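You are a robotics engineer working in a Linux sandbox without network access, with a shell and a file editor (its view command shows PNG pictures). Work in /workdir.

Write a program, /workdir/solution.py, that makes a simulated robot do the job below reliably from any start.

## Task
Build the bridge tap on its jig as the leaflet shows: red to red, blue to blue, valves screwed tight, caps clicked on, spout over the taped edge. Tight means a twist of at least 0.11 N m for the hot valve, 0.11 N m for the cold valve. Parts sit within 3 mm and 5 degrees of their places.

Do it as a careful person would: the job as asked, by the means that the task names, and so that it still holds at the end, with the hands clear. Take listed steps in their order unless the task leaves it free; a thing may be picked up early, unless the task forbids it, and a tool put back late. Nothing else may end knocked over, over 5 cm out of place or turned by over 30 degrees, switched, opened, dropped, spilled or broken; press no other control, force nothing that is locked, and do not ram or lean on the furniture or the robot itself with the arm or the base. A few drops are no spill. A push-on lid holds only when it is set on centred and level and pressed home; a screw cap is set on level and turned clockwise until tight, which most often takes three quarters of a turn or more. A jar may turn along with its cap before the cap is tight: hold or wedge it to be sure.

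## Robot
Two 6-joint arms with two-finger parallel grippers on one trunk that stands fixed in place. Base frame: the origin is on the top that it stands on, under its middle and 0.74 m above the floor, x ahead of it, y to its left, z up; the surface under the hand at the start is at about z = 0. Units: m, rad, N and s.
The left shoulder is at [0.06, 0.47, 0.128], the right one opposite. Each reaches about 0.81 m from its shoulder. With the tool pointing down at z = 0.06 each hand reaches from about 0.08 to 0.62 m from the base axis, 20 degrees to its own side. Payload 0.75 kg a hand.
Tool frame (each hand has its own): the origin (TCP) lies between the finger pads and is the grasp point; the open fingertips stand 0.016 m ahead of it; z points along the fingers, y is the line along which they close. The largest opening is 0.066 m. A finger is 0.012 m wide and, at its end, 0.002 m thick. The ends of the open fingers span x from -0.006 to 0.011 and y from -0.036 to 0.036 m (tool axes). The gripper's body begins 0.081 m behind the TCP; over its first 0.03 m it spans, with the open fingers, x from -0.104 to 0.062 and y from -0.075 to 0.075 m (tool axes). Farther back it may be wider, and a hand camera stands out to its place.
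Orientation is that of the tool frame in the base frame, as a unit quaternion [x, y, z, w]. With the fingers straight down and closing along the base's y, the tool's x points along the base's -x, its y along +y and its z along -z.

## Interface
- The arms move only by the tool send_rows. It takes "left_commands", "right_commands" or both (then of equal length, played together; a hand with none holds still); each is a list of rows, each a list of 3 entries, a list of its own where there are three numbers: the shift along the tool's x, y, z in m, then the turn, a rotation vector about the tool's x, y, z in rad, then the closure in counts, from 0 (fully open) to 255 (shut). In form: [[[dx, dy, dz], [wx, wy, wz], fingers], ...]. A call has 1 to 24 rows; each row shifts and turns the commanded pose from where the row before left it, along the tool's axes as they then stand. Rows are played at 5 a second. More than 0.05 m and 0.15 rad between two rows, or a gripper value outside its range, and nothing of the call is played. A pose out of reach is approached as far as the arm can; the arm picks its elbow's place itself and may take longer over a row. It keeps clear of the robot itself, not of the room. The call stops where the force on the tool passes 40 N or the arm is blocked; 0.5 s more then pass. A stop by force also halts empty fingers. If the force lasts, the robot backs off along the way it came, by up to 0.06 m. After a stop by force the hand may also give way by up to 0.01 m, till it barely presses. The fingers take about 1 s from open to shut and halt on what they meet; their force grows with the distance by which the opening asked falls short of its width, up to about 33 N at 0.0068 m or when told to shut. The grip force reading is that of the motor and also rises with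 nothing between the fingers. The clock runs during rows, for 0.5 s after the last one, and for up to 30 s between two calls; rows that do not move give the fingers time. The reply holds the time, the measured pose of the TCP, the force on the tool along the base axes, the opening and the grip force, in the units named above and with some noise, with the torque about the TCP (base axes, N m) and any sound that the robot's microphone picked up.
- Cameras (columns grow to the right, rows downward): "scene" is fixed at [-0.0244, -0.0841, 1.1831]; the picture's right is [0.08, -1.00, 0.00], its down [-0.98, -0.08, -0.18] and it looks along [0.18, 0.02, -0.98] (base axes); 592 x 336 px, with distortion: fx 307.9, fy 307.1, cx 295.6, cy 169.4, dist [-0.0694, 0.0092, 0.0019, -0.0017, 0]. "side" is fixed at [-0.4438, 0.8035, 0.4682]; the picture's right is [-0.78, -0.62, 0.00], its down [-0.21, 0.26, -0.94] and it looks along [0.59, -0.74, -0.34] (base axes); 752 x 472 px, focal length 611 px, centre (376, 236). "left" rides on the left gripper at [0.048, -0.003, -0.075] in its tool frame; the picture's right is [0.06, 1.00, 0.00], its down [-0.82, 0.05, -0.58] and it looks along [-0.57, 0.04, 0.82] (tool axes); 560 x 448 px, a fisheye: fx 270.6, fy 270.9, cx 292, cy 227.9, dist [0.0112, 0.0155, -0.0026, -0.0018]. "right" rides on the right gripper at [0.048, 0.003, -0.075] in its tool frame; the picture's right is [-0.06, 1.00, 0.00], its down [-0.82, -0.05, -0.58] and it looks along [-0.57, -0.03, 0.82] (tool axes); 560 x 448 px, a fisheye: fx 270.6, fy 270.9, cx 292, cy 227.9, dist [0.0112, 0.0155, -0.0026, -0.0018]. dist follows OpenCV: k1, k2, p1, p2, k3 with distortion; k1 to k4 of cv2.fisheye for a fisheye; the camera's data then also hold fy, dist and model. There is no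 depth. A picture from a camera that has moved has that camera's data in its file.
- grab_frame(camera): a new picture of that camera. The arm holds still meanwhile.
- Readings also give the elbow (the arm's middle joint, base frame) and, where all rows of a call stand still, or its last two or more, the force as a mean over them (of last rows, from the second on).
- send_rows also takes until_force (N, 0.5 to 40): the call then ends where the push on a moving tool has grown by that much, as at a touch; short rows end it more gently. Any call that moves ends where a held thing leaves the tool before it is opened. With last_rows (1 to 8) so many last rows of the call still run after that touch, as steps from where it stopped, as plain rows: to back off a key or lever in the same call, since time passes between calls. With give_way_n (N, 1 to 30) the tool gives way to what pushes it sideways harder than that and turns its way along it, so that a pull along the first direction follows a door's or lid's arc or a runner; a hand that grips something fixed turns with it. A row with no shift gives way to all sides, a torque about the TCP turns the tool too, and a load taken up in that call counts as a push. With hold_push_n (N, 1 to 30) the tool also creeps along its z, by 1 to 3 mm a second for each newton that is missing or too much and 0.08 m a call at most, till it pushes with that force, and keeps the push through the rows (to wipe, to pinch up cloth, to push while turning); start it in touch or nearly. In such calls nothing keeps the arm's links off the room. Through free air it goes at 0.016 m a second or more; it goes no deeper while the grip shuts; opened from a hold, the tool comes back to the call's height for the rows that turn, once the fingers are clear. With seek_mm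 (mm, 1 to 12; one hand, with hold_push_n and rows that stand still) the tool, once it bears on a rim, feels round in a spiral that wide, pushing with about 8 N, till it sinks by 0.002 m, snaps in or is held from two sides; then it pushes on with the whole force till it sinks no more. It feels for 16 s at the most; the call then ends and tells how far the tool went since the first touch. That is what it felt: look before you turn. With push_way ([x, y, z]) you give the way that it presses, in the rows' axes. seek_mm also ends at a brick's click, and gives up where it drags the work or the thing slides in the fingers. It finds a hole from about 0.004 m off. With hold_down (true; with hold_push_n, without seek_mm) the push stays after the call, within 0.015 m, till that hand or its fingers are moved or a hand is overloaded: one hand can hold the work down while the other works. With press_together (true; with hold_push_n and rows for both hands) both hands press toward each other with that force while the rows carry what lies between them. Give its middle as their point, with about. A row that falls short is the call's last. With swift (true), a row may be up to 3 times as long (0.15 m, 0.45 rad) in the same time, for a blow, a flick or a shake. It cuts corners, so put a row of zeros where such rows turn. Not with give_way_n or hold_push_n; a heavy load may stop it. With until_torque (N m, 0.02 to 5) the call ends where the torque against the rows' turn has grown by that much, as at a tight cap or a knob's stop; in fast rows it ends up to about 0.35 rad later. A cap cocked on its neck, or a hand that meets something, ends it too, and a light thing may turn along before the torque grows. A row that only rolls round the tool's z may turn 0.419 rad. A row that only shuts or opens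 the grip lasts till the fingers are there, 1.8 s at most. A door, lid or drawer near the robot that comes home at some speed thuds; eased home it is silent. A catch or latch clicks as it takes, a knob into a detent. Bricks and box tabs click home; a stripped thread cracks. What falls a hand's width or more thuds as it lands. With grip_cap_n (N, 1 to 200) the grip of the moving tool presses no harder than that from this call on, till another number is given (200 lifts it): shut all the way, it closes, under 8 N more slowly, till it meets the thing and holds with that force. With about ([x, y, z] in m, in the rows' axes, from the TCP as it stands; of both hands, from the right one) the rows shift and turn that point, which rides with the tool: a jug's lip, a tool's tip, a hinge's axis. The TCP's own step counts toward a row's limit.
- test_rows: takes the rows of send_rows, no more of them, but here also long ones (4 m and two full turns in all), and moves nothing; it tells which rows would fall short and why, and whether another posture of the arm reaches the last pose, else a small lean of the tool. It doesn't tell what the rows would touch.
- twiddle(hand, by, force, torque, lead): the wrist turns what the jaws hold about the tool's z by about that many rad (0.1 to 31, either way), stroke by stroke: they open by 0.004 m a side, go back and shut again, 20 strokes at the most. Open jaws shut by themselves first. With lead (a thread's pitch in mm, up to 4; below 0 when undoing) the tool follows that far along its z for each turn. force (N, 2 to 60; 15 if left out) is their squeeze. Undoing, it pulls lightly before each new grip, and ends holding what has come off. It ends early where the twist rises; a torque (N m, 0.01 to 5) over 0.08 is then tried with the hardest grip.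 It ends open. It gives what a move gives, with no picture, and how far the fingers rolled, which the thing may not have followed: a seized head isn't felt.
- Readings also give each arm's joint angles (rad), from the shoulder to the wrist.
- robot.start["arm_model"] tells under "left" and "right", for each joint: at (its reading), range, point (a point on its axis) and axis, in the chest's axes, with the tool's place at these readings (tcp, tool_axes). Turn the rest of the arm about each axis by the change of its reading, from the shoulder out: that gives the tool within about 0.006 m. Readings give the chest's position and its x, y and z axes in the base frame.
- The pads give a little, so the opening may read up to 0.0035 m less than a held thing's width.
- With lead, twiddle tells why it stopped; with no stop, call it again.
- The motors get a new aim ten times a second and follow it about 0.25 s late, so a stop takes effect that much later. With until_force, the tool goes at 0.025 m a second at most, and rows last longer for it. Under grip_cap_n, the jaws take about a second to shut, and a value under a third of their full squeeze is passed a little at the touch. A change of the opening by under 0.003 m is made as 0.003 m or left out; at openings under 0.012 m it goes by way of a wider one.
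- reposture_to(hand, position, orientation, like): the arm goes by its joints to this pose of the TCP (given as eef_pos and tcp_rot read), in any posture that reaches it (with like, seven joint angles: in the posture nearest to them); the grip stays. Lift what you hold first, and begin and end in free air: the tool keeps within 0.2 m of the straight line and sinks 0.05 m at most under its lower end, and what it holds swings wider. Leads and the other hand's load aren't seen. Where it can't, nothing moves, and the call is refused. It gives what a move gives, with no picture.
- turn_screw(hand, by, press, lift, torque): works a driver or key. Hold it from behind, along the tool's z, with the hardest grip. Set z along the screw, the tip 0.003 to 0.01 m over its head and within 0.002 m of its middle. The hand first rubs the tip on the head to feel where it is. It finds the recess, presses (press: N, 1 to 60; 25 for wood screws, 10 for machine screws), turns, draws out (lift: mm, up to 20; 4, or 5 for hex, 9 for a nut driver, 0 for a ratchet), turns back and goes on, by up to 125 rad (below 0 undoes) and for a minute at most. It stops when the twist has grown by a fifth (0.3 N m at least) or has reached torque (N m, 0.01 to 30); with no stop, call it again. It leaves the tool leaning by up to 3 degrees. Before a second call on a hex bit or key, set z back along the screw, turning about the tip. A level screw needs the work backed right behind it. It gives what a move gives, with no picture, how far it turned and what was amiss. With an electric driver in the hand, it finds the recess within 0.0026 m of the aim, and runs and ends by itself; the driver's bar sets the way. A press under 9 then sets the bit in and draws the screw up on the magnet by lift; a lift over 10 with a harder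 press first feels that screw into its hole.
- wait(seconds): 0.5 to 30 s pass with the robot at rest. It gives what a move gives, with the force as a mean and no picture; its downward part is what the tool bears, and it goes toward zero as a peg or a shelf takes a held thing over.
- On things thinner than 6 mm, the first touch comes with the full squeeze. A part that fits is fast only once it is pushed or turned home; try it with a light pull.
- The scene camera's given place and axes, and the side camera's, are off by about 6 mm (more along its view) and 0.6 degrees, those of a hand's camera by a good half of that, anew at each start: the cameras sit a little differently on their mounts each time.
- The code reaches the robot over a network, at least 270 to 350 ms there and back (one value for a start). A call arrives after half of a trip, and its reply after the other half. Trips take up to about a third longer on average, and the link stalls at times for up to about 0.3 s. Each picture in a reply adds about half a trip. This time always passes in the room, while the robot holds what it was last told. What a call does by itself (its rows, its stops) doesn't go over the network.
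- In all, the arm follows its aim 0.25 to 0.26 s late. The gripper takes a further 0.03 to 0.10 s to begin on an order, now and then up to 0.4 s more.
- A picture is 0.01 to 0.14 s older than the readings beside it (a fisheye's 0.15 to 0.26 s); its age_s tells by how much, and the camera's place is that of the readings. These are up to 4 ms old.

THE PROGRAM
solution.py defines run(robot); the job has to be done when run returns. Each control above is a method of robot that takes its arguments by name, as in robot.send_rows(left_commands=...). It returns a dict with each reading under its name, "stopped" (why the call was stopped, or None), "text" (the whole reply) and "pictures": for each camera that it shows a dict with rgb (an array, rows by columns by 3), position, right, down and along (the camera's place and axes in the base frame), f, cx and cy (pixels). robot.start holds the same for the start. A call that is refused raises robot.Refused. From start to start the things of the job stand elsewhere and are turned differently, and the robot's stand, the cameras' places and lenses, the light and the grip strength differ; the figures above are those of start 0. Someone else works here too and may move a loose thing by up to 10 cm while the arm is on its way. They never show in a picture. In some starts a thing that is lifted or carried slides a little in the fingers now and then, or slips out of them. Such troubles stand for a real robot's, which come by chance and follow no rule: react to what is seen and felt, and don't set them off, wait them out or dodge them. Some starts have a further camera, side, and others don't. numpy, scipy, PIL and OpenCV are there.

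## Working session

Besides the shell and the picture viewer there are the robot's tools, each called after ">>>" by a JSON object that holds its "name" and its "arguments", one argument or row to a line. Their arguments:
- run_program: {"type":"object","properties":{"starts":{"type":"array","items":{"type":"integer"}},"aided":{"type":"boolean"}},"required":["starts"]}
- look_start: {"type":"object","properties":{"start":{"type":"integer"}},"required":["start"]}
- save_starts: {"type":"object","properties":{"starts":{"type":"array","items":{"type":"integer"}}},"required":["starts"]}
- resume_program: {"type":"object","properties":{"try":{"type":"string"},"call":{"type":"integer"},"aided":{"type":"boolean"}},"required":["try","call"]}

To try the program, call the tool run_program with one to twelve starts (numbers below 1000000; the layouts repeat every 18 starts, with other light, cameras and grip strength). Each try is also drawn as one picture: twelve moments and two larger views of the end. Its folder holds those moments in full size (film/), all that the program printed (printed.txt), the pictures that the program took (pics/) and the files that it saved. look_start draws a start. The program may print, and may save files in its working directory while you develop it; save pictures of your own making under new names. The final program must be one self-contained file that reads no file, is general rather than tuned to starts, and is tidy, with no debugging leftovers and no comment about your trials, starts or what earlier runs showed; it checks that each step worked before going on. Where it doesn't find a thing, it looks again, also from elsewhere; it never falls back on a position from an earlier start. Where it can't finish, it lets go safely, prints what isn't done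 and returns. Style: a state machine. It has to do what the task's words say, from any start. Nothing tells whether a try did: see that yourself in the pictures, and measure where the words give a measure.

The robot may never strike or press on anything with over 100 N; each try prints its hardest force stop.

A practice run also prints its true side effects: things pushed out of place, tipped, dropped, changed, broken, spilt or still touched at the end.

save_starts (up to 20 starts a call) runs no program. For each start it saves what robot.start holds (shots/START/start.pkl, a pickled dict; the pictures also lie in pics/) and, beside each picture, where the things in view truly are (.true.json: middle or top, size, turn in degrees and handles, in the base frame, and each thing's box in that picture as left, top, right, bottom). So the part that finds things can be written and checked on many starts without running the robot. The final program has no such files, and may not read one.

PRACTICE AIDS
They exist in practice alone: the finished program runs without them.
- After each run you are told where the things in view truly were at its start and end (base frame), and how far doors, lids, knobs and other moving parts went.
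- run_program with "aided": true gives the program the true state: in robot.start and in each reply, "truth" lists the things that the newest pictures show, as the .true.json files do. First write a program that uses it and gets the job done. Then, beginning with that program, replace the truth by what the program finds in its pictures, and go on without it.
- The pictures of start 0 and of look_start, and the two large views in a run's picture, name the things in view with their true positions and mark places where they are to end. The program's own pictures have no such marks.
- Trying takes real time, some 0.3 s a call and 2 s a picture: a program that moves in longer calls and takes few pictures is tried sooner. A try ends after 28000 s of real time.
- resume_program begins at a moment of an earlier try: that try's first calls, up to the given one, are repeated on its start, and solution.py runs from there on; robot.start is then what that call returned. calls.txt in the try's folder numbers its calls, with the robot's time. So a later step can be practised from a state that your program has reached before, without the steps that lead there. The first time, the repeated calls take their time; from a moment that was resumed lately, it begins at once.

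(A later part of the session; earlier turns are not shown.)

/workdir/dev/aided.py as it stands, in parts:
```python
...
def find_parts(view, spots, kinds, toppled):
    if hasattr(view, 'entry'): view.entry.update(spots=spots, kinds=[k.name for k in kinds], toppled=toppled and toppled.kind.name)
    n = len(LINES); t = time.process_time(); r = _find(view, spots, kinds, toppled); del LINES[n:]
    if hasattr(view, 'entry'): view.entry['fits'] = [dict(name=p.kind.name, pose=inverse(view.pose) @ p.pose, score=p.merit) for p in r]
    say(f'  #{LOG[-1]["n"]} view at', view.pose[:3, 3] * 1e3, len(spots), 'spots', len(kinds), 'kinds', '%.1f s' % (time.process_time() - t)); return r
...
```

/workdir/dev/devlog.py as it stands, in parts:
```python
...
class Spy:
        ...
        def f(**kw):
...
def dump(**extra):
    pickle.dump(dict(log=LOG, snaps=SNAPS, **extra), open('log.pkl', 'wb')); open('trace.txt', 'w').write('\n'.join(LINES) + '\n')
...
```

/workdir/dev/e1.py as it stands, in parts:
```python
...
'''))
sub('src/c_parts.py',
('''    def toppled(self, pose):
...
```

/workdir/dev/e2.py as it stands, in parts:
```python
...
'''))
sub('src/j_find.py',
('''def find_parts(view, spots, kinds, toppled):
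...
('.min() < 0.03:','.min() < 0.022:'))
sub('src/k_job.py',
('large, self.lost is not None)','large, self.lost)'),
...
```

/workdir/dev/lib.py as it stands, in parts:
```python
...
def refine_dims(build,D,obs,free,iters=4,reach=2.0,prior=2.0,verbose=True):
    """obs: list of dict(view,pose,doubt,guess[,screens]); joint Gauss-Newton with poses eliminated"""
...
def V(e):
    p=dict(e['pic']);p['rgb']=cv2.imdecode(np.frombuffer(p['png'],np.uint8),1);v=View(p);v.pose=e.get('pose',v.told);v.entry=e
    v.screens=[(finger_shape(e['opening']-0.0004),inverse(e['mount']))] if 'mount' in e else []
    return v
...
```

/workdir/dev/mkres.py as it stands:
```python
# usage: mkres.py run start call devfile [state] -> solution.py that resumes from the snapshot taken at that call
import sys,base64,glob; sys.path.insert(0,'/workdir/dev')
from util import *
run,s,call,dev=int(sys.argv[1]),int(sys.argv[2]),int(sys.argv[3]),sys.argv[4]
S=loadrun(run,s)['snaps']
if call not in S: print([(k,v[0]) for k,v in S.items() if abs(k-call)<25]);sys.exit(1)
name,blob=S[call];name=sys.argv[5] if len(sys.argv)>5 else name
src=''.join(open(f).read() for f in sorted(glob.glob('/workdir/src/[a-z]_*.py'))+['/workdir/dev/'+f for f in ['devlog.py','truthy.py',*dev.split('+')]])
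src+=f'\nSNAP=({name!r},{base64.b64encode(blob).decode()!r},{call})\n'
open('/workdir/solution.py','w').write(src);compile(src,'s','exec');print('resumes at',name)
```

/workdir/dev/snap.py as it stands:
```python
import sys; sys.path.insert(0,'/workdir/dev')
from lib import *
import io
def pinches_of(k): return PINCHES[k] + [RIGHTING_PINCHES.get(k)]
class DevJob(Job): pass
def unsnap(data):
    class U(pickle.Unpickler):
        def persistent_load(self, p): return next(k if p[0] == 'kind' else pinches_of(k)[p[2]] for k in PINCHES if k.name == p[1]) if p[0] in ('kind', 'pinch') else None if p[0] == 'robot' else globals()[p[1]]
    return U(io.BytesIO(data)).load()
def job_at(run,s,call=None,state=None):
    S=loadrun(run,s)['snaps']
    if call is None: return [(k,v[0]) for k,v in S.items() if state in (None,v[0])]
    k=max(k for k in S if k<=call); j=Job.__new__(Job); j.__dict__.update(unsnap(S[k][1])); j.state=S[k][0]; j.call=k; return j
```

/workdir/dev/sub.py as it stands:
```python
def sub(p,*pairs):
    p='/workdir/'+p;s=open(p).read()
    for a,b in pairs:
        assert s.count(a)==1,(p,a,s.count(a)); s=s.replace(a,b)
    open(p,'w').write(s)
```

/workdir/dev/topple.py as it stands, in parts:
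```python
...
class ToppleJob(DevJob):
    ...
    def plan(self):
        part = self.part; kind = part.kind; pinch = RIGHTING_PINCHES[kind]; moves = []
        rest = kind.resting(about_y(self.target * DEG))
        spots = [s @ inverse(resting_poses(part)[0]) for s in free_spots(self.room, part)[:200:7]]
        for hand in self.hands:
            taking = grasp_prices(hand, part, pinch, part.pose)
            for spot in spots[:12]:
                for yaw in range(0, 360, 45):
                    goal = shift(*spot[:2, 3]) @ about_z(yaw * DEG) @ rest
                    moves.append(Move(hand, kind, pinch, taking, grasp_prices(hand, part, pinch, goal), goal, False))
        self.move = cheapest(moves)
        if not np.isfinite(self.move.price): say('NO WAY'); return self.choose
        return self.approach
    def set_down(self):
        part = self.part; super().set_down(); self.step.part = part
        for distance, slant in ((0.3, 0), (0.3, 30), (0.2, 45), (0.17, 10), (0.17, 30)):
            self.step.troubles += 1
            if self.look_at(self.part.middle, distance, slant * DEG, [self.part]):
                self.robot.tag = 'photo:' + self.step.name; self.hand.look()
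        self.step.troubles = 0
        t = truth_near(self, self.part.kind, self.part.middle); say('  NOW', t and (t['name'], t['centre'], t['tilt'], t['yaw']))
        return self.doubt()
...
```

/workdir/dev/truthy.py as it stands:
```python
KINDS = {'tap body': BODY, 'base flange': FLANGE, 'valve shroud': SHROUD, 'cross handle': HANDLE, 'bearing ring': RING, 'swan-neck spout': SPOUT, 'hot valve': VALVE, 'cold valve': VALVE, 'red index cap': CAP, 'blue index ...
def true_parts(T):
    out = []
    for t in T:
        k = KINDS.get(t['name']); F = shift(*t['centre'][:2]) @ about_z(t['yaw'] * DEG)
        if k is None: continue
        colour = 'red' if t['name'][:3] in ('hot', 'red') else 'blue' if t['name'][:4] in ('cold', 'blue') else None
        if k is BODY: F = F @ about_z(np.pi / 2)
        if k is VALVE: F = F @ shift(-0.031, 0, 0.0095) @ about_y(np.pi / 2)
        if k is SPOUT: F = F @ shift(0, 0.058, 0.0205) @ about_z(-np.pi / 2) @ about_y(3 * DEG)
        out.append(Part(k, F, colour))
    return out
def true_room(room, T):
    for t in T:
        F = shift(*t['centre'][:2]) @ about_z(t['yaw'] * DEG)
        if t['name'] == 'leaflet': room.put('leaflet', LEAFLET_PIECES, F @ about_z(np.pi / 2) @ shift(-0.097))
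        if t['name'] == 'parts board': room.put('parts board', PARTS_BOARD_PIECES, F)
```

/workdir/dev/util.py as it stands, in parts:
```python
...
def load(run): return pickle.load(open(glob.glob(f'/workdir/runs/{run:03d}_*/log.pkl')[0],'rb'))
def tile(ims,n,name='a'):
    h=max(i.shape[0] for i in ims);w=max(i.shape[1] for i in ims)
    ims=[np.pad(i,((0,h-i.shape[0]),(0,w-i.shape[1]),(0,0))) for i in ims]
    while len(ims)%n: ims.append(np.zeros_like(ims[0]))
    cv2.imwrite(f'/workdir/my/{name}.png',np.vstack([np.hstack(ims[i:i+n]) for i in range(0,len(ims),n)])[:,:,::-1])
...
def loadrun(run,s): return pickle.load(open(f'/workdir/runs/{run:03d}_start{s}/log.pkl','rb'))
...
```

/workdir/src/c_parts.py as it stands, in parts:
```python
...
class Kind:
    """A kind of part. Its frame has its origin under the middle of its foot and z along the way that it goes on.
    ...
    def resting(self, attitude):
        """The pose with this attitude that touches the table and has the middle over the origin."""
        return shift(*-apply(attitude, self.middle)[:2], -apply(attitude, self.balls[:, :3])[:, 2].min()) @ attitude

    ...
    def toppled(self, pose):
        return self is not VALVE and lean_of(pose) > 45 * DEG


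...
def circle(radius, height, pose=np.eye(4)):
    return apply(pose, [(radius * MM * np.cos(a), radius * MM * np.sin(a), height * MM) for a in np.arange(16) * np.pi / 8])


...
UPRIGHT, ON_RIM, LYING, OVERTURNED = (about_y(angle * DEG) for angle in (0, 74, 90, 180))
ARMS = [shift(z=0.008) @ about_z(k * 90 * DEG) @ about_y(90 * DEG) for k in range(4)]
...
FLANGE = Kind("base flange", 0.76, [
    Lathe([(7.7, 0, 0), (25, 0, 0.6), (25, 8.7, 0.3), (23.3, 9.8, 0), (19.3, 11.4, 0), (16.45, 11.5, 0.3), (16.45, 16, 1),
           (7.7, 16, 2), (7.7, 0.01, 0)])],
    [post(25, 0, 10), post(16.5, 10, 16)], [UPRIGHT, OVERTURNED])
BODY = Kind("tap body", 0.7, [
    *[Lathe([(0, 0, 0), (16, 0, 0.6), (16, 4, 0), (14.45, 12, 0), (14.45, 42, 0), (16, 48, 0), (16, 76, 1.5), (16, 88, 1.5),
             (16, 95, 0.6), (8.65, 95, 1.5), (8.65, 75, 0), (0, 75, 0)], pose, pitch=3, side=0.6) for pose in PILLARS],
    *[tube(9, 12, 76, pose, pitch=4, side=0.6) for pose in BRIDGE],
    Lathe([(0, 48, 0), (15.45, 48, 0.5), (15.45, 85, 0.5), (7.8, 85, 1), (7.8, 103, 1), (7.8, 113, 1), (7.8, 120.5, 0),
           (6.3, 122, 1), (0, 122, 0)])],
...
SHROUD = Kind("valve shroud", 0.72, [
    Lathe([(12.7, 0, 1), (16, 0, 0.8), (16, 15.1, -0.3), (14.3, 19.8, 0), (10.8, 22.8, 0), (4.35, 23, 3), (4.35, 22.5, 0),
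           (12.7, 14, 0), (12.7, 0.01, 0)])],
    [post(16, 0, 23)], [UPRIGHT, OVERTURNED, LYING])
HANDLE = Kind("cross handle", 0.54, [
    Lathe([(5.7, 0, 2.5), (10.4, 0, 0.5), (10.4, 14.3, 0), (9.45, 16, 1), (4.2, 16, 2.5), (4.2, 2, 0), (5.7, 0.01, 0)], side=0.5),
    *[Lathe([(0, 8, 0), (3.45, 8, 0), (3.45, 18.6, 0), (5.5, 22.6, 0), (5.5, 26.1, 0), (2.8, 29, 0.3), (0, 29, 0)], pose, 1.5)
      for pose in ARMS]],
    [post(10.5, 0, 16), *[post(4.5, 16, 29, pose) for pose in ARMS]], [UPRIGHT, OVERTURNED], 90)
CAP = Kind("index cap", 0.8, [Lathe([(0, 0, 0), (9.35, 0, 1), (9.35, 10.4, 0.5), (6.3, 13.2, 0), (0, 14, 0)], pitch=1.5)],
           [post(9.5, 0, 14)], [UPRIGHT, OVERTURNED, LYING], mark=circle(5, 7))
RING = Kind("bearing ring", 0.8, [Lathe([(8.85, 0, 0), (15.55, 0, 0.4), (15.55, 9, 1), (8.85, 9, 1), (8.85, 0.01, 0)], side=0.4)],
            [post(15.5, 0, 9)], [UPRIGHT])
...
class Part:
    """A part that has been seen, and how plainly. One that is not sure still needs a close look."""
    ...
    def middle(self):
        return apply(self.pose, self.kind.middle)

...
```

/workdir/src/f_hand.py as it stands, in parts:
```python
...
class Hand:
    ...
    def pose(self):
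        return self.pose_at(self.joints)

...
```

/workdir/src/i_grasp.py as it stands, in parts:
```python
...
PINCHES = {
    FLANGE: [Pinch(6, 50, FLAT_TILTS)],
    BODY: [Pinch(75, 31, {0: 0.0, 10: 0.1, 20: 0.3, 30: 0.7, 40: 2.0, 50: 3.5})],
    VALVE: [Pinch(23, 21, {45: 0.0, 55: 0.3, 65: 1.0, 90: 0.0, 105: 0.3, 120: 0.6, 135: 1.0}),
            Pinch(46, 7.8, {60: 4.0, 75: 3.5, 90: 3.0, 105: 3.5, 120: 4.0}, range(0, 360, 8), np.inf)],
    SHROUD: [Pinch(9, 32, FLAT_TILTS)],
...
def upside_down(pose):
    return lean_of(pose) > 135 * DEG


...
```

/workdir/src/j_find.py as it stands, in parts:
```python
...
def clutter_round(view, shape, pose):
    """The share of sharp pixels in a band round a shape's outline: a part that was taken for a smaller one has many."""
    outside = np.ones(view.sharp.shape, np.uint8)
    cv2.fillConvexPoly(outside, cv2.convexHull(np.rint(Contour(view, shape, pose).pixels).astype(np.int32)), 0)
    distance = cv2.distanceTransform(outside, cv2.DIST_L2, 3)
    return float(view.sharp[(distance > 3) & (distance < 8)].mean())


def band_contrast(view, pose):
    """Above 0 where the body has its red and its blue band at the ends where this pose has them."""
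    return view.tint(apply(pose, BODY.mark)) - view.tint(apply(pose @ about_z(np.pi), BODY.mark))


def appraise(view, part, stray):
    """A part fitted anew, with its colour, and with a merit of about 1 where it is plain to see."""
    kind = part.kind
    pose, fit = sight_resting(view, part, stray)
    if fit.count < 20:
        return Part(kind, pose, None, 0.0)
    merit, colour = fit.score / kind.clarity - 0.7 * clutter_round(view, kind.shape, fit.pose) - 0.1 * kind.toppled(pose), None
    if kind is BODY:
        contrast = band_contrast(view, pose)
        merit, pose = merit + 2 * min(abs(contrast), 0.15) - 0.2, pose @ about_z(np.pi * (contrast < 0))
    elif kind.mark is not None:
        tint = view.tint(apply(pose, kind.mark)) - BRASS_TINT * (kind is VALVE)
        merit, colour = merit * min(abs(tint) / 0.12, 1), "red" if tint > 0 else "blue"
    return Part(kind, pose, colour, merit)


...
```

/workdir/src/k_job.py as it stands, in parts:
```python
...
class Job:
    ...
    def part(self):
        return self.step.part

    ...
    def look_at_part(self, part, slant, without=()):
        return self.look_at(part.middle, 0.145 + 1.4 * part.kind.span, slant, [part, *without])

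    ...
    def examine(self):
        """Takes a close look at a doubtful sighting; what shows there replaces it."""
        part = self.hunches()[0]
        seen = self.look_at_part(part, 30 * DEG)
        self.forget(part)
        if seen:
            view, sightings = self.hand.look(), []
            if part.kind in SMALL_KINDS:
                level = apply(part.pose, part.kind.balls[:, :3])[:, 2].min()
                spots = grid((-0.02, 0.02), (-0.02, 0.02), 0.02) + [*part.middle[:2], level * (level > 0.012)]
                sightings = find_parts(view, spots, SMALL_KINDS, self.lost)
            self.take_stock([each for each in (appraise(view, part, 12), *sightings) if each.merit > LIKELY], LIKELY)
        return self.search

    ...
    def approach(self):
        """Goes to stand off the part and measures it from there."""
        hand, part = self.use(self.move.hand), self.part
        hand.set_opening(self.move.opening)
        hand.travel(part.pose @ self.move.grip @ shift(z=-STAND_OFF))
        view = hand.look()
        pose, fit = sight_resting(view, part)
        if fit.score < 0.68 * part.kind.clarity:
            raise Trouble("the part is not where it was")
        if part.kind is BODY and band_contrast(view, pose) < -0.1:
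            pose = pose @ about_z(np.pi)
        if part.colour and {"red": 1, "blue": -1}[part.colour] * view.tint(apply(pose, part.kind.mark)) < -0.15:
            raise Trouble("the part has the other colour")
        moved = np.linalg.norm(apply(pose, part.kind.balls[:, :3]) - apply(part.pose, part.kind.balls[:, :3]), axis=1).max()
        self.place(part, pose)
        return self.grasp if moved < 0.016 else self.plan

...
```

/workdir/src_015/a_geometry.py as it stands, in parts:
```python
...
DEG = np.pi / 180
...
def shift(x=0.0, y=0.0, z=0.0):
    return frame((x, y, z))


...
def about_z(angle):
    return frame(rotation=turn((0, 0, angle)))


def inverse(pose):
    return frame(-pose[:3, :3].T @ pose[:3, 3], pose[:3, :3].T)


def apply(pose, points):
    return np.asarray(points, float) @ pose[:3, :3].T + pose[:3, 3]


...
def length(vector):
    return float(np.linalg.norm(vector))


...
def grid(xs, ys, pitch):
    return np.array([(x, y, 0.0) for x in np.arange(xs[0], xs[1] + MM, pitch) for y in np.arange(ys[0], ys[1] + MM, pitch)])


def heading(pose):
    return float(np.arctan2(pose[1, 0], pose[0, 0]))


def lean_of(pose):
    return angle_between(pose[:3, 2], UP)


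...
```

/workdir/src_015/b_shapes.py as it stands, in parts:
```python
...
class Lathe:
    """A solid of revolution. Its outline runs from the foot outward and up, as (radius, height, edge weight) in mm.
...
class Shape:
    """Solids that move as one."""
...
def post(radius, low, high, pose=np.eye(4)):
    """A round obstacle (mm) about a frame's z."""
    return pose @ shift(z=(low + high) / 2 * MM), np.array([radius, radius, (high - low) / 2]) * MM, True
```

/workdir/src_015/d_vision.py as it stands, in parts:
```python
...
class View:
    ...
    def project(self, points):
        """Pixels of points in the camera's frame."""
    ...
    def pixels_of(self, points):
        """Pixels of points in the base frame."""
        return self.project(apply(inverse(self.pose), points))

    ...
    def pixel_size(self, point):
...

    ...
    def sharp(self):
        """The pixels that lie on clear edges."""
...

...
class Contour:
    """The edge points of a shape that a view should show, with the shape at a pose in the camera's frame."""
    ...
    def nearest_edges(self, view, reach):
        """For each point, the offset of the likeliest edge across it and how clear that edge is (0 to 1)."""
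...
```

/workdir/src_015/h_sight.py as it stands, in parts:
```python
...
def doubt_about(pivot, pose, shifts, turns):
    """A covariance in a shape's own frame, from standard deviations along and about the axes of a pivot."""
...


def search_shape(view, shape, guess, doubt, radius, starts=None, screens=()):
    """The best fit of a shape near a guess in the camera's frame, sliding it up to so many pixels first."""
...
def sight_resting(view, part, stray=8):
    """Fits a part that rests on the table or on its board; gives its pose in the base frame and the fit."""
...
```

>>> {"name": "resume_program", "arguments": {
  "try": "016_start63",
  "call": 260,
  "aided": true
}}

```text
start 63: the program ran to its end; ended at 803 s after 72 calls; force stops 0; side effects: none; picture: runs/017_start63/film.png
truly, at the start (base frame, m): tap body middle [0.312, 0.455, 0.061], turned -85.0 degrees; base flange middle [0.091, 0.061, 0.008], turned 21.0 degrees; valve shroud middle [0.353, 0.188, 0.012], turned 109.0 degrees; cross handle middle [0.457, -0.05, 0.008], turned 100.0 degrees; base flange middle [0.451, 0.166, 0.008], turned -58.0 degrees; valve shroud middle [0.189, 0.036, 0.012], turned 102.0 degrees; cross handle middle [0.153, -0.058, 0.008], turned 100.0 degrees; bearing ring middle [0.484, 0.083, 0.005], turned -82.0 degrees; swan-neck spout middle [0.391, -0.324, 0.116], turned -86.0 degrees; hot valve middle [0.425, -0.488, 0.01], turned -107.0 degrees; red index cap middle [0.274, -0.331, 0.007], turned 141.0 degrees; cold valve middle [0.095, -0.141, 0.01], turned -55.0 degrees; blue index cap middle [0.164, 0.088, 0.007], turned 56.0 degrees; parts board middle [0.405, -0.268, 0.025], turned -86.0 degrees; leaflet middle [0.653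, -0.043, 0.133], turned -91.0 degrees
truly, at the end (base frame, m): tap body middle [0.312, 0.455, 0.061], turned -85.0 degrees; base flange middle [0.448, 0.276, 0.008], turned 111.0 degrees; cross handle middle [0.457, -0.05, 0.008], turned 100.0 degrees; base flange middle [0.451, 0.166, 0.008], turned -58.0 degrees; valve shroud middle [0.135, -0.313, 0.016], turned -45.0 degrees; cross handle middle [0.141, -0.139, 0.008], turned 86.0 degrees; bearing ring middle [0.484, 0.083, 0.005], turned -82.0 degrees; swan-neck spout middle [0.391, -0.324, 0.116], turned -86.0 degrees; hot valve middle [0.425, -0.488, 0.01], turned -107.0 degrees; red index cap middle [0.137, 0.0, 0.009], turned -136.0 degrees; cold valve middle [0.095, -0.141, 0.01], turned -55.0 degrees; blue index cap middle [0.102, 0.142, 0.007], turned -63.0 degrees; parts board middle [0.405, -0.268, 0.025], turned -86.0 degrees
```

```bash
cd /workdir; grep -v " fit \|settle\|view at" runs/017_start63/trace.txt | cut -c1-170 | head -30; cat > dev/p11.py <<'E'
from lib import *
ims=[]
NAME={'base flange':'base flange','cross handle':'cross handle','valve shroud':'valve shroud','index cap (red)':'red index cap','index cap (blue)':'blue index cap'}
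P=[]
for run in (16,17):
    L=loadrun(run,63)['log'];group=[]
    for e in L:
        if e['kind']=='pic' and e['tag'].startswith(('photo','examine','approach','set_down')):
            nm=e['tag'].split(':')[1];nm=NAME.get(nm,nm.split(' (')[0])
            T=[t for t in e['truth'] if t['name']==nm and t['tilt']>45 and t['centre'][2]<0.018]
            v=V(e)
            if not T: continue
            t=min(T,key=lambda t:length(v.pixels_of(np.array(t['centre']))-[280,160]))
            P.append((e,t))
            if e['tag'].startswith('photo'):
                c=v.pixels_of(np.array(t['centre']));s=(0.036 if 'handle' in nm or 'flange' in nm else 0.026)/v.pixel_size(np.array(t['centre']))
                im=cv2.getRectSubPix(v.rgb,(int(2*s),int(2*s)),tuple(c.tolist()));im=cv2.resize(im,(190,190),interpolation=cv2.INTER_CUBIC);cv2.putText(im,f"{run}#{e['n']} {t['tilt']}",(3,14),0,0.5,(255,255,0),1);ims.append(im)
pickle.dump(P,open('toppled.pkl','wb'));print(len(P))
tile(ims,10)
E
cd dev; python3 p11.py
```

```text
[260 t=0] approach:valve shroud (red)
[263 t=641] plan:valve shroud (red)
  left tilt 135 price 0.9 final False w 32+15
[263 t=641] approach:valve shroud (red)
[266 t=660] grasp:valve shroud (red)
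  width 30.4 F [-0.2  1.5 -2.5]
[272 t=671] set_down:valve shroud (red)
  NOW ('valve shroud', [0.244, 0.246, 0.012], 180, -34.0)
[293 t=717] examine:valve shroud (red)
  #295 SEEN valve shroud None [240.4 245.8  11.2] lean 177 merit 0.81 kept sure true 4 mm valve shroud tilt 180
  #295 SEEN valve shroud None [240.5 245.9  11. ] lean 177 merit 0.80 ignored  true 3 mm valve shroud tilt 180
[295 t=719] plan:index cap (blue)
  left tilt 135 price 1.5 final False w 19+15
[295 t=719] approach:index cap (blue)
[298 t=742] grasp:index cap (blue)
  width 17.5 F [ 1.1  0.3 -2.6]
[307 t=757] set_down:index cap (blue)
  NOW ('blue index cap', [0.102, 0.142, 0.007], 180, -63.0)
[330 t=800] examine:index cap (blue)
  #332 SEEN index cap blue [ 98.9 140.8   6.9] lean 180 merit 1.00 ignored  true 3 mm blue index cap tilt 180
  #332 SEEN index cap blue [ 98.2 140.8   5.8] lean 179 merit 1.01 kept sure true 4 mm blue index cap tilt 180
[332 t=802] choose:index cap (blue)
QUEUE DONE
57
```

View /workdir/my/a.png

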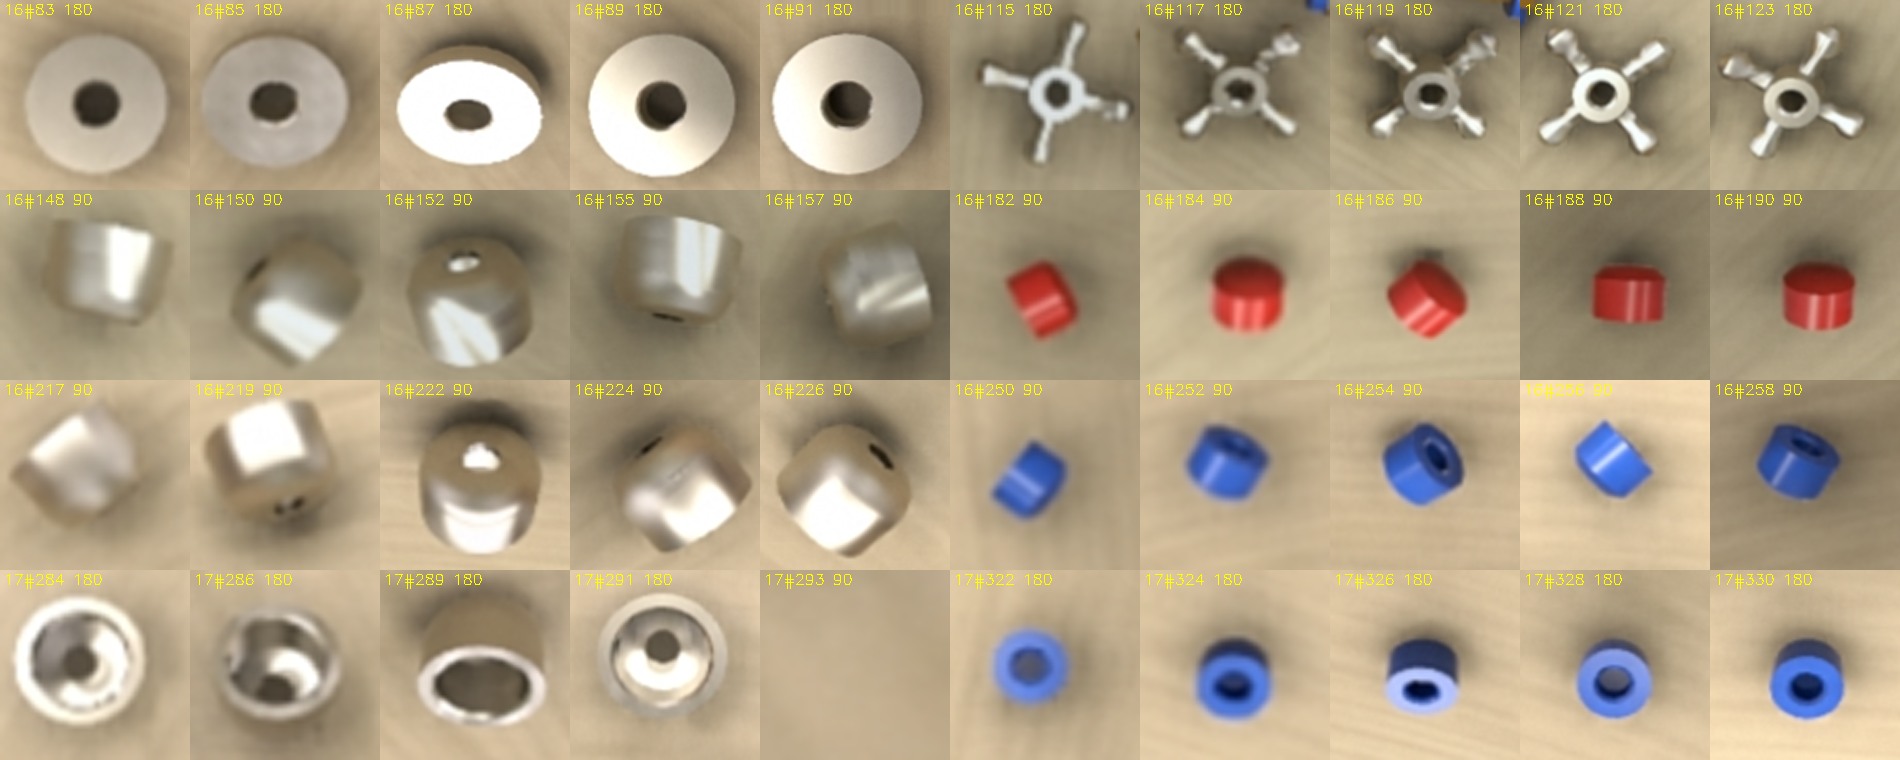

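```bash
cd /workdir/dev; cat > p12.py <<'E'
from lib import *
P=pickle.load(open('toppled.pkl','rb'))
KINDS = {'base flange': FLANGE, 'valve shroud': SHROUD, 'cross handle': HANDLE, 'red index cap': CAP, 'blue index cap': CAP}
def arms(): return [Lathe([(0, 8, 0), (3.45, 8, 0), (3.45, 18.6, 0), (5.5, 22.6, 0), (5.5, 26.1, 0), (2.8, 29, 0.3), (0, 29, 0)], pose, 1.5) for pose in ARMS]
B={FLANGE:(lambda D:Shape([Lathe([(D[0], 0, 2), (25, 0, 1), (25, 8.7, 0.3), (23.3, 9.8, 0), (19.3, 11.4, 0), (16.45, 11.5, 0.3), (16.45, 16, 1),(7.7, 16, 2), (7.7, 2, 0),(D[0],0.01,0)])]),[8.5]),
HANDLE:(lambda D:Shape([Lathe([(D[0], 0, 2.5), (D[1], 0, 1), (10.4, 14.3, 0), (9.45, 16, 1), (4.2, 16, 2.5), (4.2, 2, 0), (D[0], 0.01, 0)], side=0.5),*arms()]),[5.5,10.3]),
CAP:(lambda D:Shape([Lathe([(0,7,0),(4.1,7,0),(4.1,1,0),(D[0], 0, 2), (D[1], 0, 1), (9.35, 10.4, 0.5), (6.3, 13.2, 0), (0, 14, 0)], pitch=1.5)]),[4.8,9.3]),
SHROUD:(lambda D:Shape([Lathe([(D[0], 0, 1), (D[1], 0, 0.8), (16, 15.1, -0.3), (14.3, 19.8, 0), (10.8, 22.8, 0), (4.35, 23, 3), (4.35, 22.5, 0),(12.7, 14, 0), (D[0], 0.01, 0)])]),[12.7,16])}
for kind,(build,D) in B.items():
    obs=[]
    for e,t in P:
        if KINDS[t['name']] is kind and t['tilt']==180 and not e['tag'].startswith('set_down'):
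            v=V(e);pose=shift(t['centre'][0]-0.003,t['centre'][1])@about_z(t['yaw']*DEG)@kind.resting(OVERTURNED)
            if length(v.pose[:3,3]-t['centre'])>0.25: continue
            g=inverse(v.pose)@pose;doubt=doubt_about(pose,pose,(6,6,0.7),(0.3,0.3,8));f=search_shape(v,build(D),g,doubt,25,[g@about_z(a*DEG) for a in range(-40,45,8)] if kind is HANDLE else None)
            if f.score>0.4: obs.append(dict(view=v,pose=f.pose,guess=g,doubt=doubt))
    print(kind.name,len(obs),[round(float(length(o['pose'][:3,3])),2) for o in obs]);refine_dims(build,D,obs,list(range(len(D))),iters=5)
E
python3 p12.py
```

```text
base flange 4 [0.19, 0.18, 0.17, 0.18]
[8.46] score 0.823
[8.46] score 0.825
[8.46] score 0.825
 sd [0.06]
cross handle 3 [0.18, 0.18, 0.2]
[5.37, 9.73] score 0.433
[5.17, 9.51] score 0.532
[5.16, 9.51] score 0.535
 sd [0.08, 0.08]
index cap 4 [0.19, 0.16, 0.16, 0.16]
[4.53, 9.4] score 0.767
[4.32, 9.38] score 0.836
[4.31, 9.38] score 0.839
 sd [0.08, 0.06]
valve shroud 2 [0.19, 0.16]
[12.7, 15.93] score 0.736
[12.7, 15.95] score 0.734
[12.7, 15.95] score 0.736
 sd [0.11, 0.1]
```

```bash
cd /workdir/dev; cat > e3.py <<'E'
from sub import sub
sub('src/c_parts.py',
('''    Lathe([(7.7, 0, 0), (25, 0, 0.6), (25, 8.7, 0.3), (23.3, 9.8, 0), (19.3, 11.4, 0), (16.45, 11.5, 0.3), (16.45, 16, 1),
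           (7.7, 16, 2), (7.7, 0.01, 0)])],''','''    Lathe([(8.45, 0, 2), (25, 0, 0.6), (25, 8.7, 0.3), (23.3, 9.8, 0), (19.3, 11.4, 0), (16.45, 11.5, 0.3), (16.45, 16, 1),
           (7.7, 16, 2), (7.7, 1.5, 0), (8.45, 0.01, 0)])],'''),
('''    Lathe([(5.7, 0, 2.5), (10.4, 0, 0.5), (10.4, 14.3, 0), (9.45, 16, 1), (4.2, 16, 2.5), (4.2, 2, 0), (5.7, 0.01, 0)], side=0.5),''',
'''    Lathe([(5.2, 0, 2.5), (9.45, 0, 1), (10.4, 1.7, 0), (10.4, 14.3, 0), (9.45, 16, 1), (4.2, 16, 2.5), (4.2, 1.7, 0),
           (5.2, 0.01, 0)], side=0.5),'''),
('''CAP = Kind("index cap", 0.8, [Lathe([(0, 0, 0), (9.35, 0, 1), (9.35, 10.4, 0.5), (6.3, 13.2, 0), (0, 14, 0)], pitch=1.5)],
           [post(9.5, 0, 14)], [UPRIGHT, OVERTURNED, LYING], mark=circle(5, 7))''',
'''CAP = Kind("index cap", 0.8, [
    Lathe([(0, 7, 0), (4.3, 7, 0), (4.3, 0, 2), (9.35, 0, 1), (9.35, 10.4, 0.5), (6.3, 13.2, 0), (0, 14, 0)], pitch=1.5)],
    [post(9.5, 0, 14)], [UPRIGHT, OVERTURNED, LYING], mark=circle(6.5, 7))'''))
E
python3 e3.py; cat > p13.py <<'E'
from lib import *
import collections
KN={k.name:k for k in PINCHES}
KINDS = {'base flange': FLANGE, 'valve shroud': SHROUD, 'cross handle': HANDLE, 'red index cap': CAP, 'blue index cap': CAP}
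def both(v,kind,xy,yaw):
    out=[]
    for st in kind.stances[:2]:
        pose=shift(*xy)@about_z(yaw)@st
        p,f=sight_resting(v,Part(kind,pose),4);out.append(f.score/kind.clarity)
    return out
res=collections.defaultdict(list)
for s in (63,67,71,66,59,61,57,54,55,56,64,68):
    for e in loadrun(15,s)['log']:
        if e['kind']=='pic' and e['tag'].startswith(('approach','examine')) and e['fits']:
            f=e['fits'][0];kind=KN.get(f['name'])
            if kind not in KINDS.values(): continue
            v=V(e);pose=v.pose@f['pose'];T=[t for t in e['truth'] if KINDS.get(t['name']) is kind and length(np.array(t['centre'][:2])-pose[:2,3])<0.015]
            if not T or lean_of(pose)>0.3 or pose[2,3]>0.01: continue
            res[kind.name,e['tag'][:4],T[0]['tilt']>90].append(both(v,kind,pose[:2,3],heading(pose)))
for e,t in pickle.load(open('toppled.pkl','rb')):
    kind=KINDS[t['name']];v=V(e)
    if t['tilt']==180 and not e['tag'].startswith('set_down') and length(v.pose[:3,3]-t['centre'])<0.25:
        yaw=t['yaw']*DEG
        if kind is HANDLE: yaw=max(np.arange(0,90,6)*DEG,key=lambda y:both(v,kind,np.array(t['centre'][:2])-[0.003,0],y)[1])
        res[kind.name,'phot',True].append(both(v,kind,np.array(t['centre'][:2])-[0.003,0],yaw))
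for k in sorted(res):
    a=np.array(res[k]);d=np.sort(a[:,1]-a[:,0]);print(k,len(a),'right score min %.2f mean %.2f'%(a[:,int(k[2])].min(),a[:,int(k[2])].mean()),'over-up',d.round(2) if len(d)<8 else (d[:3].round(2),np.median(d).round(2),d[-4:].round(2)))
E
python3 p13.py
```

```text
('base flange', 'appr', False) 25 right score min 0.93 mean 1.03 over-up (array([-0.61, -0.59, -0.57]), np.float64(-0.49), array([-0.4 , -0.4 , -0.4 , -0.37]))
('base flange', 'exam', False) 5 right score min 0.81 mean 1.03 over-up [-0.59 -0.59 -0.55 -0.55 -0.29]
('base flange', 'phot', True) 4 right score min 0.95 mean 1.04 over-up [0.52 0.68 0.7  0.75]
('cross handle', 'appr', False) 26 right score min 0.81 mean 0.99 over-up (array([-0.4 , -0.35, -0.35]), np.float64(-0.29), array([-0.21, -0.21, -0.2 , -0.17]))
('cross handle', 'appr', True) 1 right score min 1.04 mean 1.04 over-up [0.31]
('cross handle', 'exam', False) 3 right score min 0.85 mean 0.96 over-up [-0.29 -0.19 -0.18]
('cross handle', 'exam', True) 1 right score min 1.02 mean 1.02 over-up [0.09]
('cross handle', 'phot', True) 4 right score min 0.91 mean 0.97 over-up [0.   0.07 0.08 0.15]
('index cap', 'appr', False) 21 right score min 0.92 mean 1.11 over-up (array([-0.41, -0.4 , -0.39]), np.float64(-0.35), array([-0.32, -0.3 , -0.29, -0.24]))
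('index cap', 'phot', True) 4 right score min 0.97 mean 1.06 over-up [-0.05  0.02  0.04  0.1 ]
('valve shroud', 'appr', False) 21 right score min 0.86 mean 1.02 over-up (array([-0.79, -0.73, -0.69]), np.float64(-0.59), array([-0.52, -0.52, -0.5 , -0.45]))
('valve shroud', 'exam', False) 8 right score min 0.72 mean 0.94 over-up (array([-0.64, -0.52, -0.44]), np.float64(-0.42), array([-0.42, -0.38, -0.35, -0.31]))
('valve shroud', 'phot', True) 2 right score min 1.03 mean 1.06 over-up [0.13 0.72]
```

```bash
cd /workdir/dev; cat > p14.py <<'E'
from snap import *
import sys
def features(v,part):
    pose=inverse(v.pose)@part.pose;c=Contour(v,part.kind.shape,pose,v.screens)
    off,lev=c.nearest_edges(v,1.5);agree=lev*np.exp(-0.5*(off/0.7)**2)
    hull=cv2.convexHull(c.pixels.astype(np.float32));d=np.array([cv2.pointPolygonTest(hull,tuple(p),True) for p in c.pixels.tolist()])
    mid=v.pixels_of(part.middle);ang=np.arctan2(*(c.pixels-mid).T[::-1]);o=d<1.5
    sec=((ang+np.pi)/(2*np.pi)*12).astype(int)%12
    s=np.array([agree[o&(sec==k)].mean() if (o&(sec==k)).any() else np.nan for k in range(12)])
    m=np.zeros(v.sharp.shape,np.uint8);cv2.fillConvexPoly(m,np.rint(hull).astype(np.int32),1);m=cv2.erode(m,np.ones((5,5),np.uint8))>0
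    t=v.tones[m];ring=(cv2.dilate(m.astype(np.uint8),np.ones((19,19),np.uint8))>0)&(cv2.dilate(m.astype(np.uint8),np.ones((11,11),np.uint8))==0);r=v.tones[ring]
    col=v.rgb[m].astype(float);sat=(col.max(1)-col.min(1))/col.max(1);g=v.ground;gs=(g.max()-g.min())/g.max()
    return np.nanmean(s),np.nanmean(np.sort(s)[:4]),np.percentile(t[:,0],92)/np.median(r[:,0]),np.percentile(sat,15)/gs,c.share,np.isnan(s).sum()
rows=[]
which=sys.argv[1]
if which=='true':
    for e,t in pickle.load(open('toppled.pkl','rb')):
        if t['name']=='valve shroud' and t['tilt']==90 and not e['tag'].startswith('set_down'):
            v=V(e);c=np.array(t['centre'])
            if length(v.pose[:3,3]-c)>0.4: continue
            F=find_parts(v,grid((-0.02,0.02),(-0.02,0.02),0.02)+[*c[:2],0],[SHROUD],Part(SHROUD,np.eye(4)))
            print(e['n'],e['tag'][:5],'%.2f'%length(v.pose[:3,3]-c),[('%.2f lean %.0f d %.0f yaw %.0f'%(p.merit,lean_of(p.pose)/DEG,length(p.middle-c)*1e3,np.arctan2(p.pose[1,2],p.pose[0,2])/DEG),np.round(features(v,p),2)) for p in F[:1]])
else:
    for s in (68,64,57,54):
        L=[e for e in loadrun(15,s)['log'] if e['kind']=='pic' and 'spots' in e and e['cam']!='scene'][-14::2]
        for e in L:
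            v=V(e);sp=e['spots'];sp=sp[sp[:,2]==0]
            for p in find_parts(v,sp,[SHROUD],Part(SHROUD,np.eye(4))):
                if lean_of(p.pose)>1 and p.merit>0.56:
                    t=min(e['truth'],key=lambda t:length(np.array(t['centre'][:2])-p.middle[:2]))
                    print(s,e['n'],e['tag'][:5],'%.2f'%length(v.pose[:3,3]-p.middle),'%.2f lean %.0f'%(p.merit,lean_of(p.pose)/DEG),np.round(features(v,p),2),t['name'],'%.0f'%(length(np.array(t['centre'][:2])-p.middle[:2])*1e3))
E
export OMP_NUM_THREADS=1 OPENBLAS_NUM_THREADS=1; python3 p14.py false > f.txt & python3 p14.py true; wait; cat f.txt
```

```text
148 photo 0.30 [('0.90 lean 90 d 4 yaw 45', array([0.59, 0.29, 1.65, 0.14, 0.94, 0.  ]))]
150 photo 0.30 [('0.85 lean 87 d 3 yaw 44', array([0.69, 0.44, 1.59, 0.13, 1.  , 0.  ]))]
152 photo 0.20 [('0.80 lean 89 d 4 yaw 43', array([0.76, 0.54, 1.65, 0.13, 1.  , 1.  ]))]
155 photo 0.17 [('0.90 lean 88 d 4 yaw 46', array([0.67, 0.4 , 1.78, 0.16, 1.  , 0.  ]))]
157 photo 0.17 [('0.53 lean 91 d 5 yaw 45', array([0.49, 0.2 , 1.89, 0.38, 0.97, 0.  ]))]
159 exami 0.17 []
163 exami 0.17 [('0.70 lean 94 d 5 yaw 42', array([0.48, 0.09, 1.85, 0.37, 0.97, 0.  ]))]
217 photo 0.30 [('0.76 lean 90 d 3 yaw 3', array([0.54, 0.16, 1.31, 0.48, 0.92, 0.  ]))]
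219 photo 0.30 [('0.68 lean 92 d 7 yaw -88', array([0.53, 0.1 , 1.49, 0.01, 0.91, 0.  ]))]
222 photo 0.20 [('0.77 lean 90 d 3 yaw 3', array([0.69, 0.31, 1.36, 0.14, 1.  , 1.  ]))]
224 photo 0.17 [('0.86 lean 88 d 3 yaw 2', array([0.59, 0.28, 1.73, 0.16, 1.  , 0.  ]))]
226 photo 0.17 [('1.09 lean 90 d 3 yaw 2', array([0.87, 0.77, 1.42, 0.01, 1.  , 0.  ]))]
228 exami 0.18 [('1.10 lean 90 d 3 yaw 2', array([0.87, 0.77, 1.5 , 0.03, 1.  , 0.  ]))]
263 appro 0.14 [('0.89 lean 90 d 4 yaw 3', array([0.71, 0.5 , 0.93, 0.83, 1.  , 0.  ]))]
263 appro 0.14 [('0.89 lean 90 d 3 yaw 2', array([0.79, 0.61, 0.89, 0.88, 1.  , 0.  ]))]
266 appro 0.14 [('0.98 lean 90 d 3 yaw 2', array([0.79, 0.6 , 0.93, 0.85, 1.  , 0.  ]))]
64 482 searc 0.30 0.86 lean 83 [0.49 0.04 0.99 0.4  0.93 2.  ] cross handle 133
64 482 searc 0.30 0.78 lean 85 [0.37 0.01 0.99 0.41 0.9  2.  ] cross handle 123
64 527 searc 0.32 0.92 lean 87 [0.47 0.03 1.   0.71 0.93 2.  ] base flange 80
64 527 searc 0.32 0.84 lean 87 [0.51 0.06 0.97 0.66 0.91 2.  ] tap body 76
64 527 searc 0.31 0.84 lean 87 [0.51 0.01 1.01 0.73 0.89 2.  ] cross handle 31
64 527 searc 0.34 0.84 lean 87 [0.41 0.02 1.03 0.77 0.92 2.  ] base flange 75
64 527 searc 0.31 0.80 lean 87 [0.52 0.07 0.87 0.71 0.92 2.  ] cross handle 36
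57 426 searc 0.41 1.03 lean 90 [0.65 0.2  0.73 2.92 0.92 2.  ] base flange 52
57 426 searc 0.31 0.94 lean 90 [0.63 0.2  0.99 2.65 0.92 2.  ] valve shroud 50
57 426 searc 0.34 0.92 lean 86 [0.56 0.08 1.39 0.   0.92 2.  ] tap body 76
57 426 searc 0.30 0.91 lean 85 [0.55 0.19 1.24 1.86 0.92 2.  ] valve shroud 54
57 467 searc 0.35 0.79 lean 87 [0.43 0.02 1.09 0.12 0.93 2.  ] bearing ring 92
```

```bash
cd /workdir/dev; cat > e4.py <<'E'
from sub import sub
sub('src/j_find.py',
('''def band_contrast(''','''def all_round(view, kind, pose):
    """How well the edges agree on all sides of a part, with the weakest third counted anew; a corner of a board fails this."""
    contour = Contour(view, kind.shape, pose, view.screens)
    offsets, level = contour.nearest_edges(view, 1.5)
    x, y = (contour.pixels - view.project(apply(pose, kind.middle))).T
    sectors = (np.arctan2(y, x) // (30 * DEG)).astype(int) % 12
    sums = np.bincount(sectors, level * np.exp(-0.5 * np.square(offsets / 0.7)), 12)
    means = np.sort(sums / np.maximum(np.bincount(sectors, minlength=12), 1))
    return means.mean() + means[:4].mean()


def band_contrast('''),
('''    merit, colour = fit.score / kind.clarity - 0.7 * clutter_round(view, kind.shape, fit.pose) - 0.1 * kind.toppled(pose), None
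''','''    merit, colour = fit.score / kind.clarity - 0.7 * clutter_round(view, kind.shape, fit.pose), None
    if kind.toppled(pose) and not upside_down(pose):
        merit = merit - 0.1 if kind.symmetry else min(merit, all_round(view, kind, fit.pose))
'''))
sub('src/k_job.py',
('''        seen = self.look_at_part(part, 30 * DEG)
''','''        seen = self.look_at_part(part, (42 if part.kind.toppled(part.pose) else 30) * DEG)
'''),
('''        if part.kind is BODY and band_contrast(view, pose) < -0.1:
            pose = pose @ about_z(np.pi)
''','''        if part.kind is BODY and band_contrast(view, pose) < -0.1:
            pose = pose @ about_z(np.pi)
        if self.step.troubles and part.kind in (HANDLE, CAP) and not part.kind.toppled(pose):
            flipped, other = sight_resting(view, Part(part.kind, pose @ shift(z=part.kind.height) @ OVERTURNED), 2)
            pose = flipped if other.score > fit.score - 0.09 * part.kind.clarity else pose
'''))
E
python3 e4.py; sed -i 's/p.merit>0.56/p.merit>0.5/' p14.py; export OMP_NUM_THREADS=1 OPENBLAS_NUM_THREADS=1; python3 p14.py false > f.txt & python3 p14.py true | cut -c1-60; wait; cat f.txt
```

```text
148 photo 0.30 [('0.88 lean 90 d 4 yaw 45', array([0.59, 0.2
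150 photo 0.30 [('0.95 lean 87 d 3 yaw 44', array([0.69, 0.4
152 photo 0.20 [('0.90 lean 89 d 4 yaw 43', array([0.76, 0.5
155 photo 0.17 [('1.00 lean 88 d 4 yaw 46', array([0.67, 0.4
157 photo 0.17 [('0.63 lean 91 d 5 yaw 45', array([0.49, 0.2
159 exami 0.17 [('0.56 lean 93 d 5 yaw 46', array([0.47, 0.1
163 exami 0.17 [('0.57 lean 94 d 5 yaw 42', array([0.48, 0.0
217 photo 0.30 [('0.70 lean 90 d 3 yaw 3', array([0.54, 0.16
219 photo 0.30 [('0.71 lean 92 d 7 yaw -84', array([0.56, 0.
222 photo 0.20 [('0.87 lean 90 d 3 yaw 3', array([0.69, 0.31
224 photo 0.17 [('0.88 lean 88 d 3 yaw 2', array([0.59, 0.28
226 photo 0.17 [('1.19 lean 90 d 3 yaw 2', array([0.87, 0.77
228 exami 0.18 [('1.20 lean 90 d 3 yaw 2', array([0.87, 0.77
263 appro 0.14 [('0.99 lean 90 d 4 yaw 3', array([0.71, 0.5 
263 appro 0.14 [('0.99 lean 90 d 3 yaw 2', array([0.79, 0.61
266 appro 0.14 [('1.08 lean 90 d 3 yaw 2', array([0.79, 0.6 
57 426 searc 0.41 0.68 lean 93 [0.72 0.36 0.73 2.93 0.92 2.  ] base flange 50
57 426 searc 0.31 0.58 lean 90 [0.63 0.2  0.99 2.65 0.92 2.  ] valve shroud 50
57 426 searc 0.30 0.50 lean 85 [0.55 0.19 1.24 1.86 0.92 2.  ] valve shroud 54
57 467 searc 0.34 0.52 lean 91 [0.36 0.1  1.65 0.18 1.   0.  ] bearing ring 11
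```

```bash
cd /workdir; cat > dev/tr1.py <<'E'
_resume = resume
def resume(robot):
    job = _resume(robot)
    for s in job.steps: s.troubles, s.moves = int(s.kind is HANDLE), 0
    return job
E
python3 dev/mkres.py 17 63 332 aided.py+tr1.py choose
```

```text
resumes at choose
```

>>> {"name": "resume_program", "arguments": {
  "try": "017_start63",
  "call": 332,
  "aided": true
}}

```text
start 63: the program ran to its end; ended at 1230 s after 187 calls; force stops 0; side effects: none; picture: runs/018_start63/film.png
truly, at the start (base frame, m): tap body middle [0.312, 0.455, 0.061], turned -85.0 degrees; base flange middle [0.091, 0.061, 0.008], turned 21.0 degrees; valve shroud middle [0.353, 0.188, 0.012], turned 109.0 degrees; cross handle middle [0.457, -0.05, 0.008], turned 100.0 degrees; base flange middle [0.451, 0.166, 0.008], turned -58.0 degrees; valve shroud middle [0.189, 0.036, 0.012], turned 102.0 degrees; cross handle middle [0.153, -0.058, 0.008], turned 100.0 degrees; bearing ring middle [0.484, 0.083, 0.005], turned -82.0 degrees; swan-neck spout middle [0.391, -0.324, 0.116], turned -86.0 degrees; hot valve middle [0.425, -0.488, 0.01], turned -107.0 degrees; red index cap middle [0.274, -0.331, 0.007], turned 141.0 degrees; cold valve middle [0.095, -0.141, 0.01], turned -55.0 degrees; blue index cap middle [0.164, 0.088, 0.007], turned 56.0 degrees; parts board middle [0.405, -0.268, 0.025], turned -86.0 degrees; leaflet middle [0.653, -0.043, 0.133], turned -91.0 degrees
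truly, at the end (base frame, m): 
base flange (blue): the part has shifted in the fingers
base flange (blue): the part has shifted in the fingers
base flange (blue): the left arm did not arrive (stopped in row 5 (left hand): the held thing left the tool; the commanded pose is now the measured one)
base flange (blue): the part has shifted in the fingers
base flange (blue): the part has shifted in the fingers
base flange (blue): the part is not between the fingers
base flange (blue): the part is not between the fingers
Not done: base flange (blue), tap body, valve (red), valve (blue), valve shroud (red), valve shroud (blue), cross handle (red), cross handle (blue), index cap (red), index cap (blue), bearing ring, spout
```

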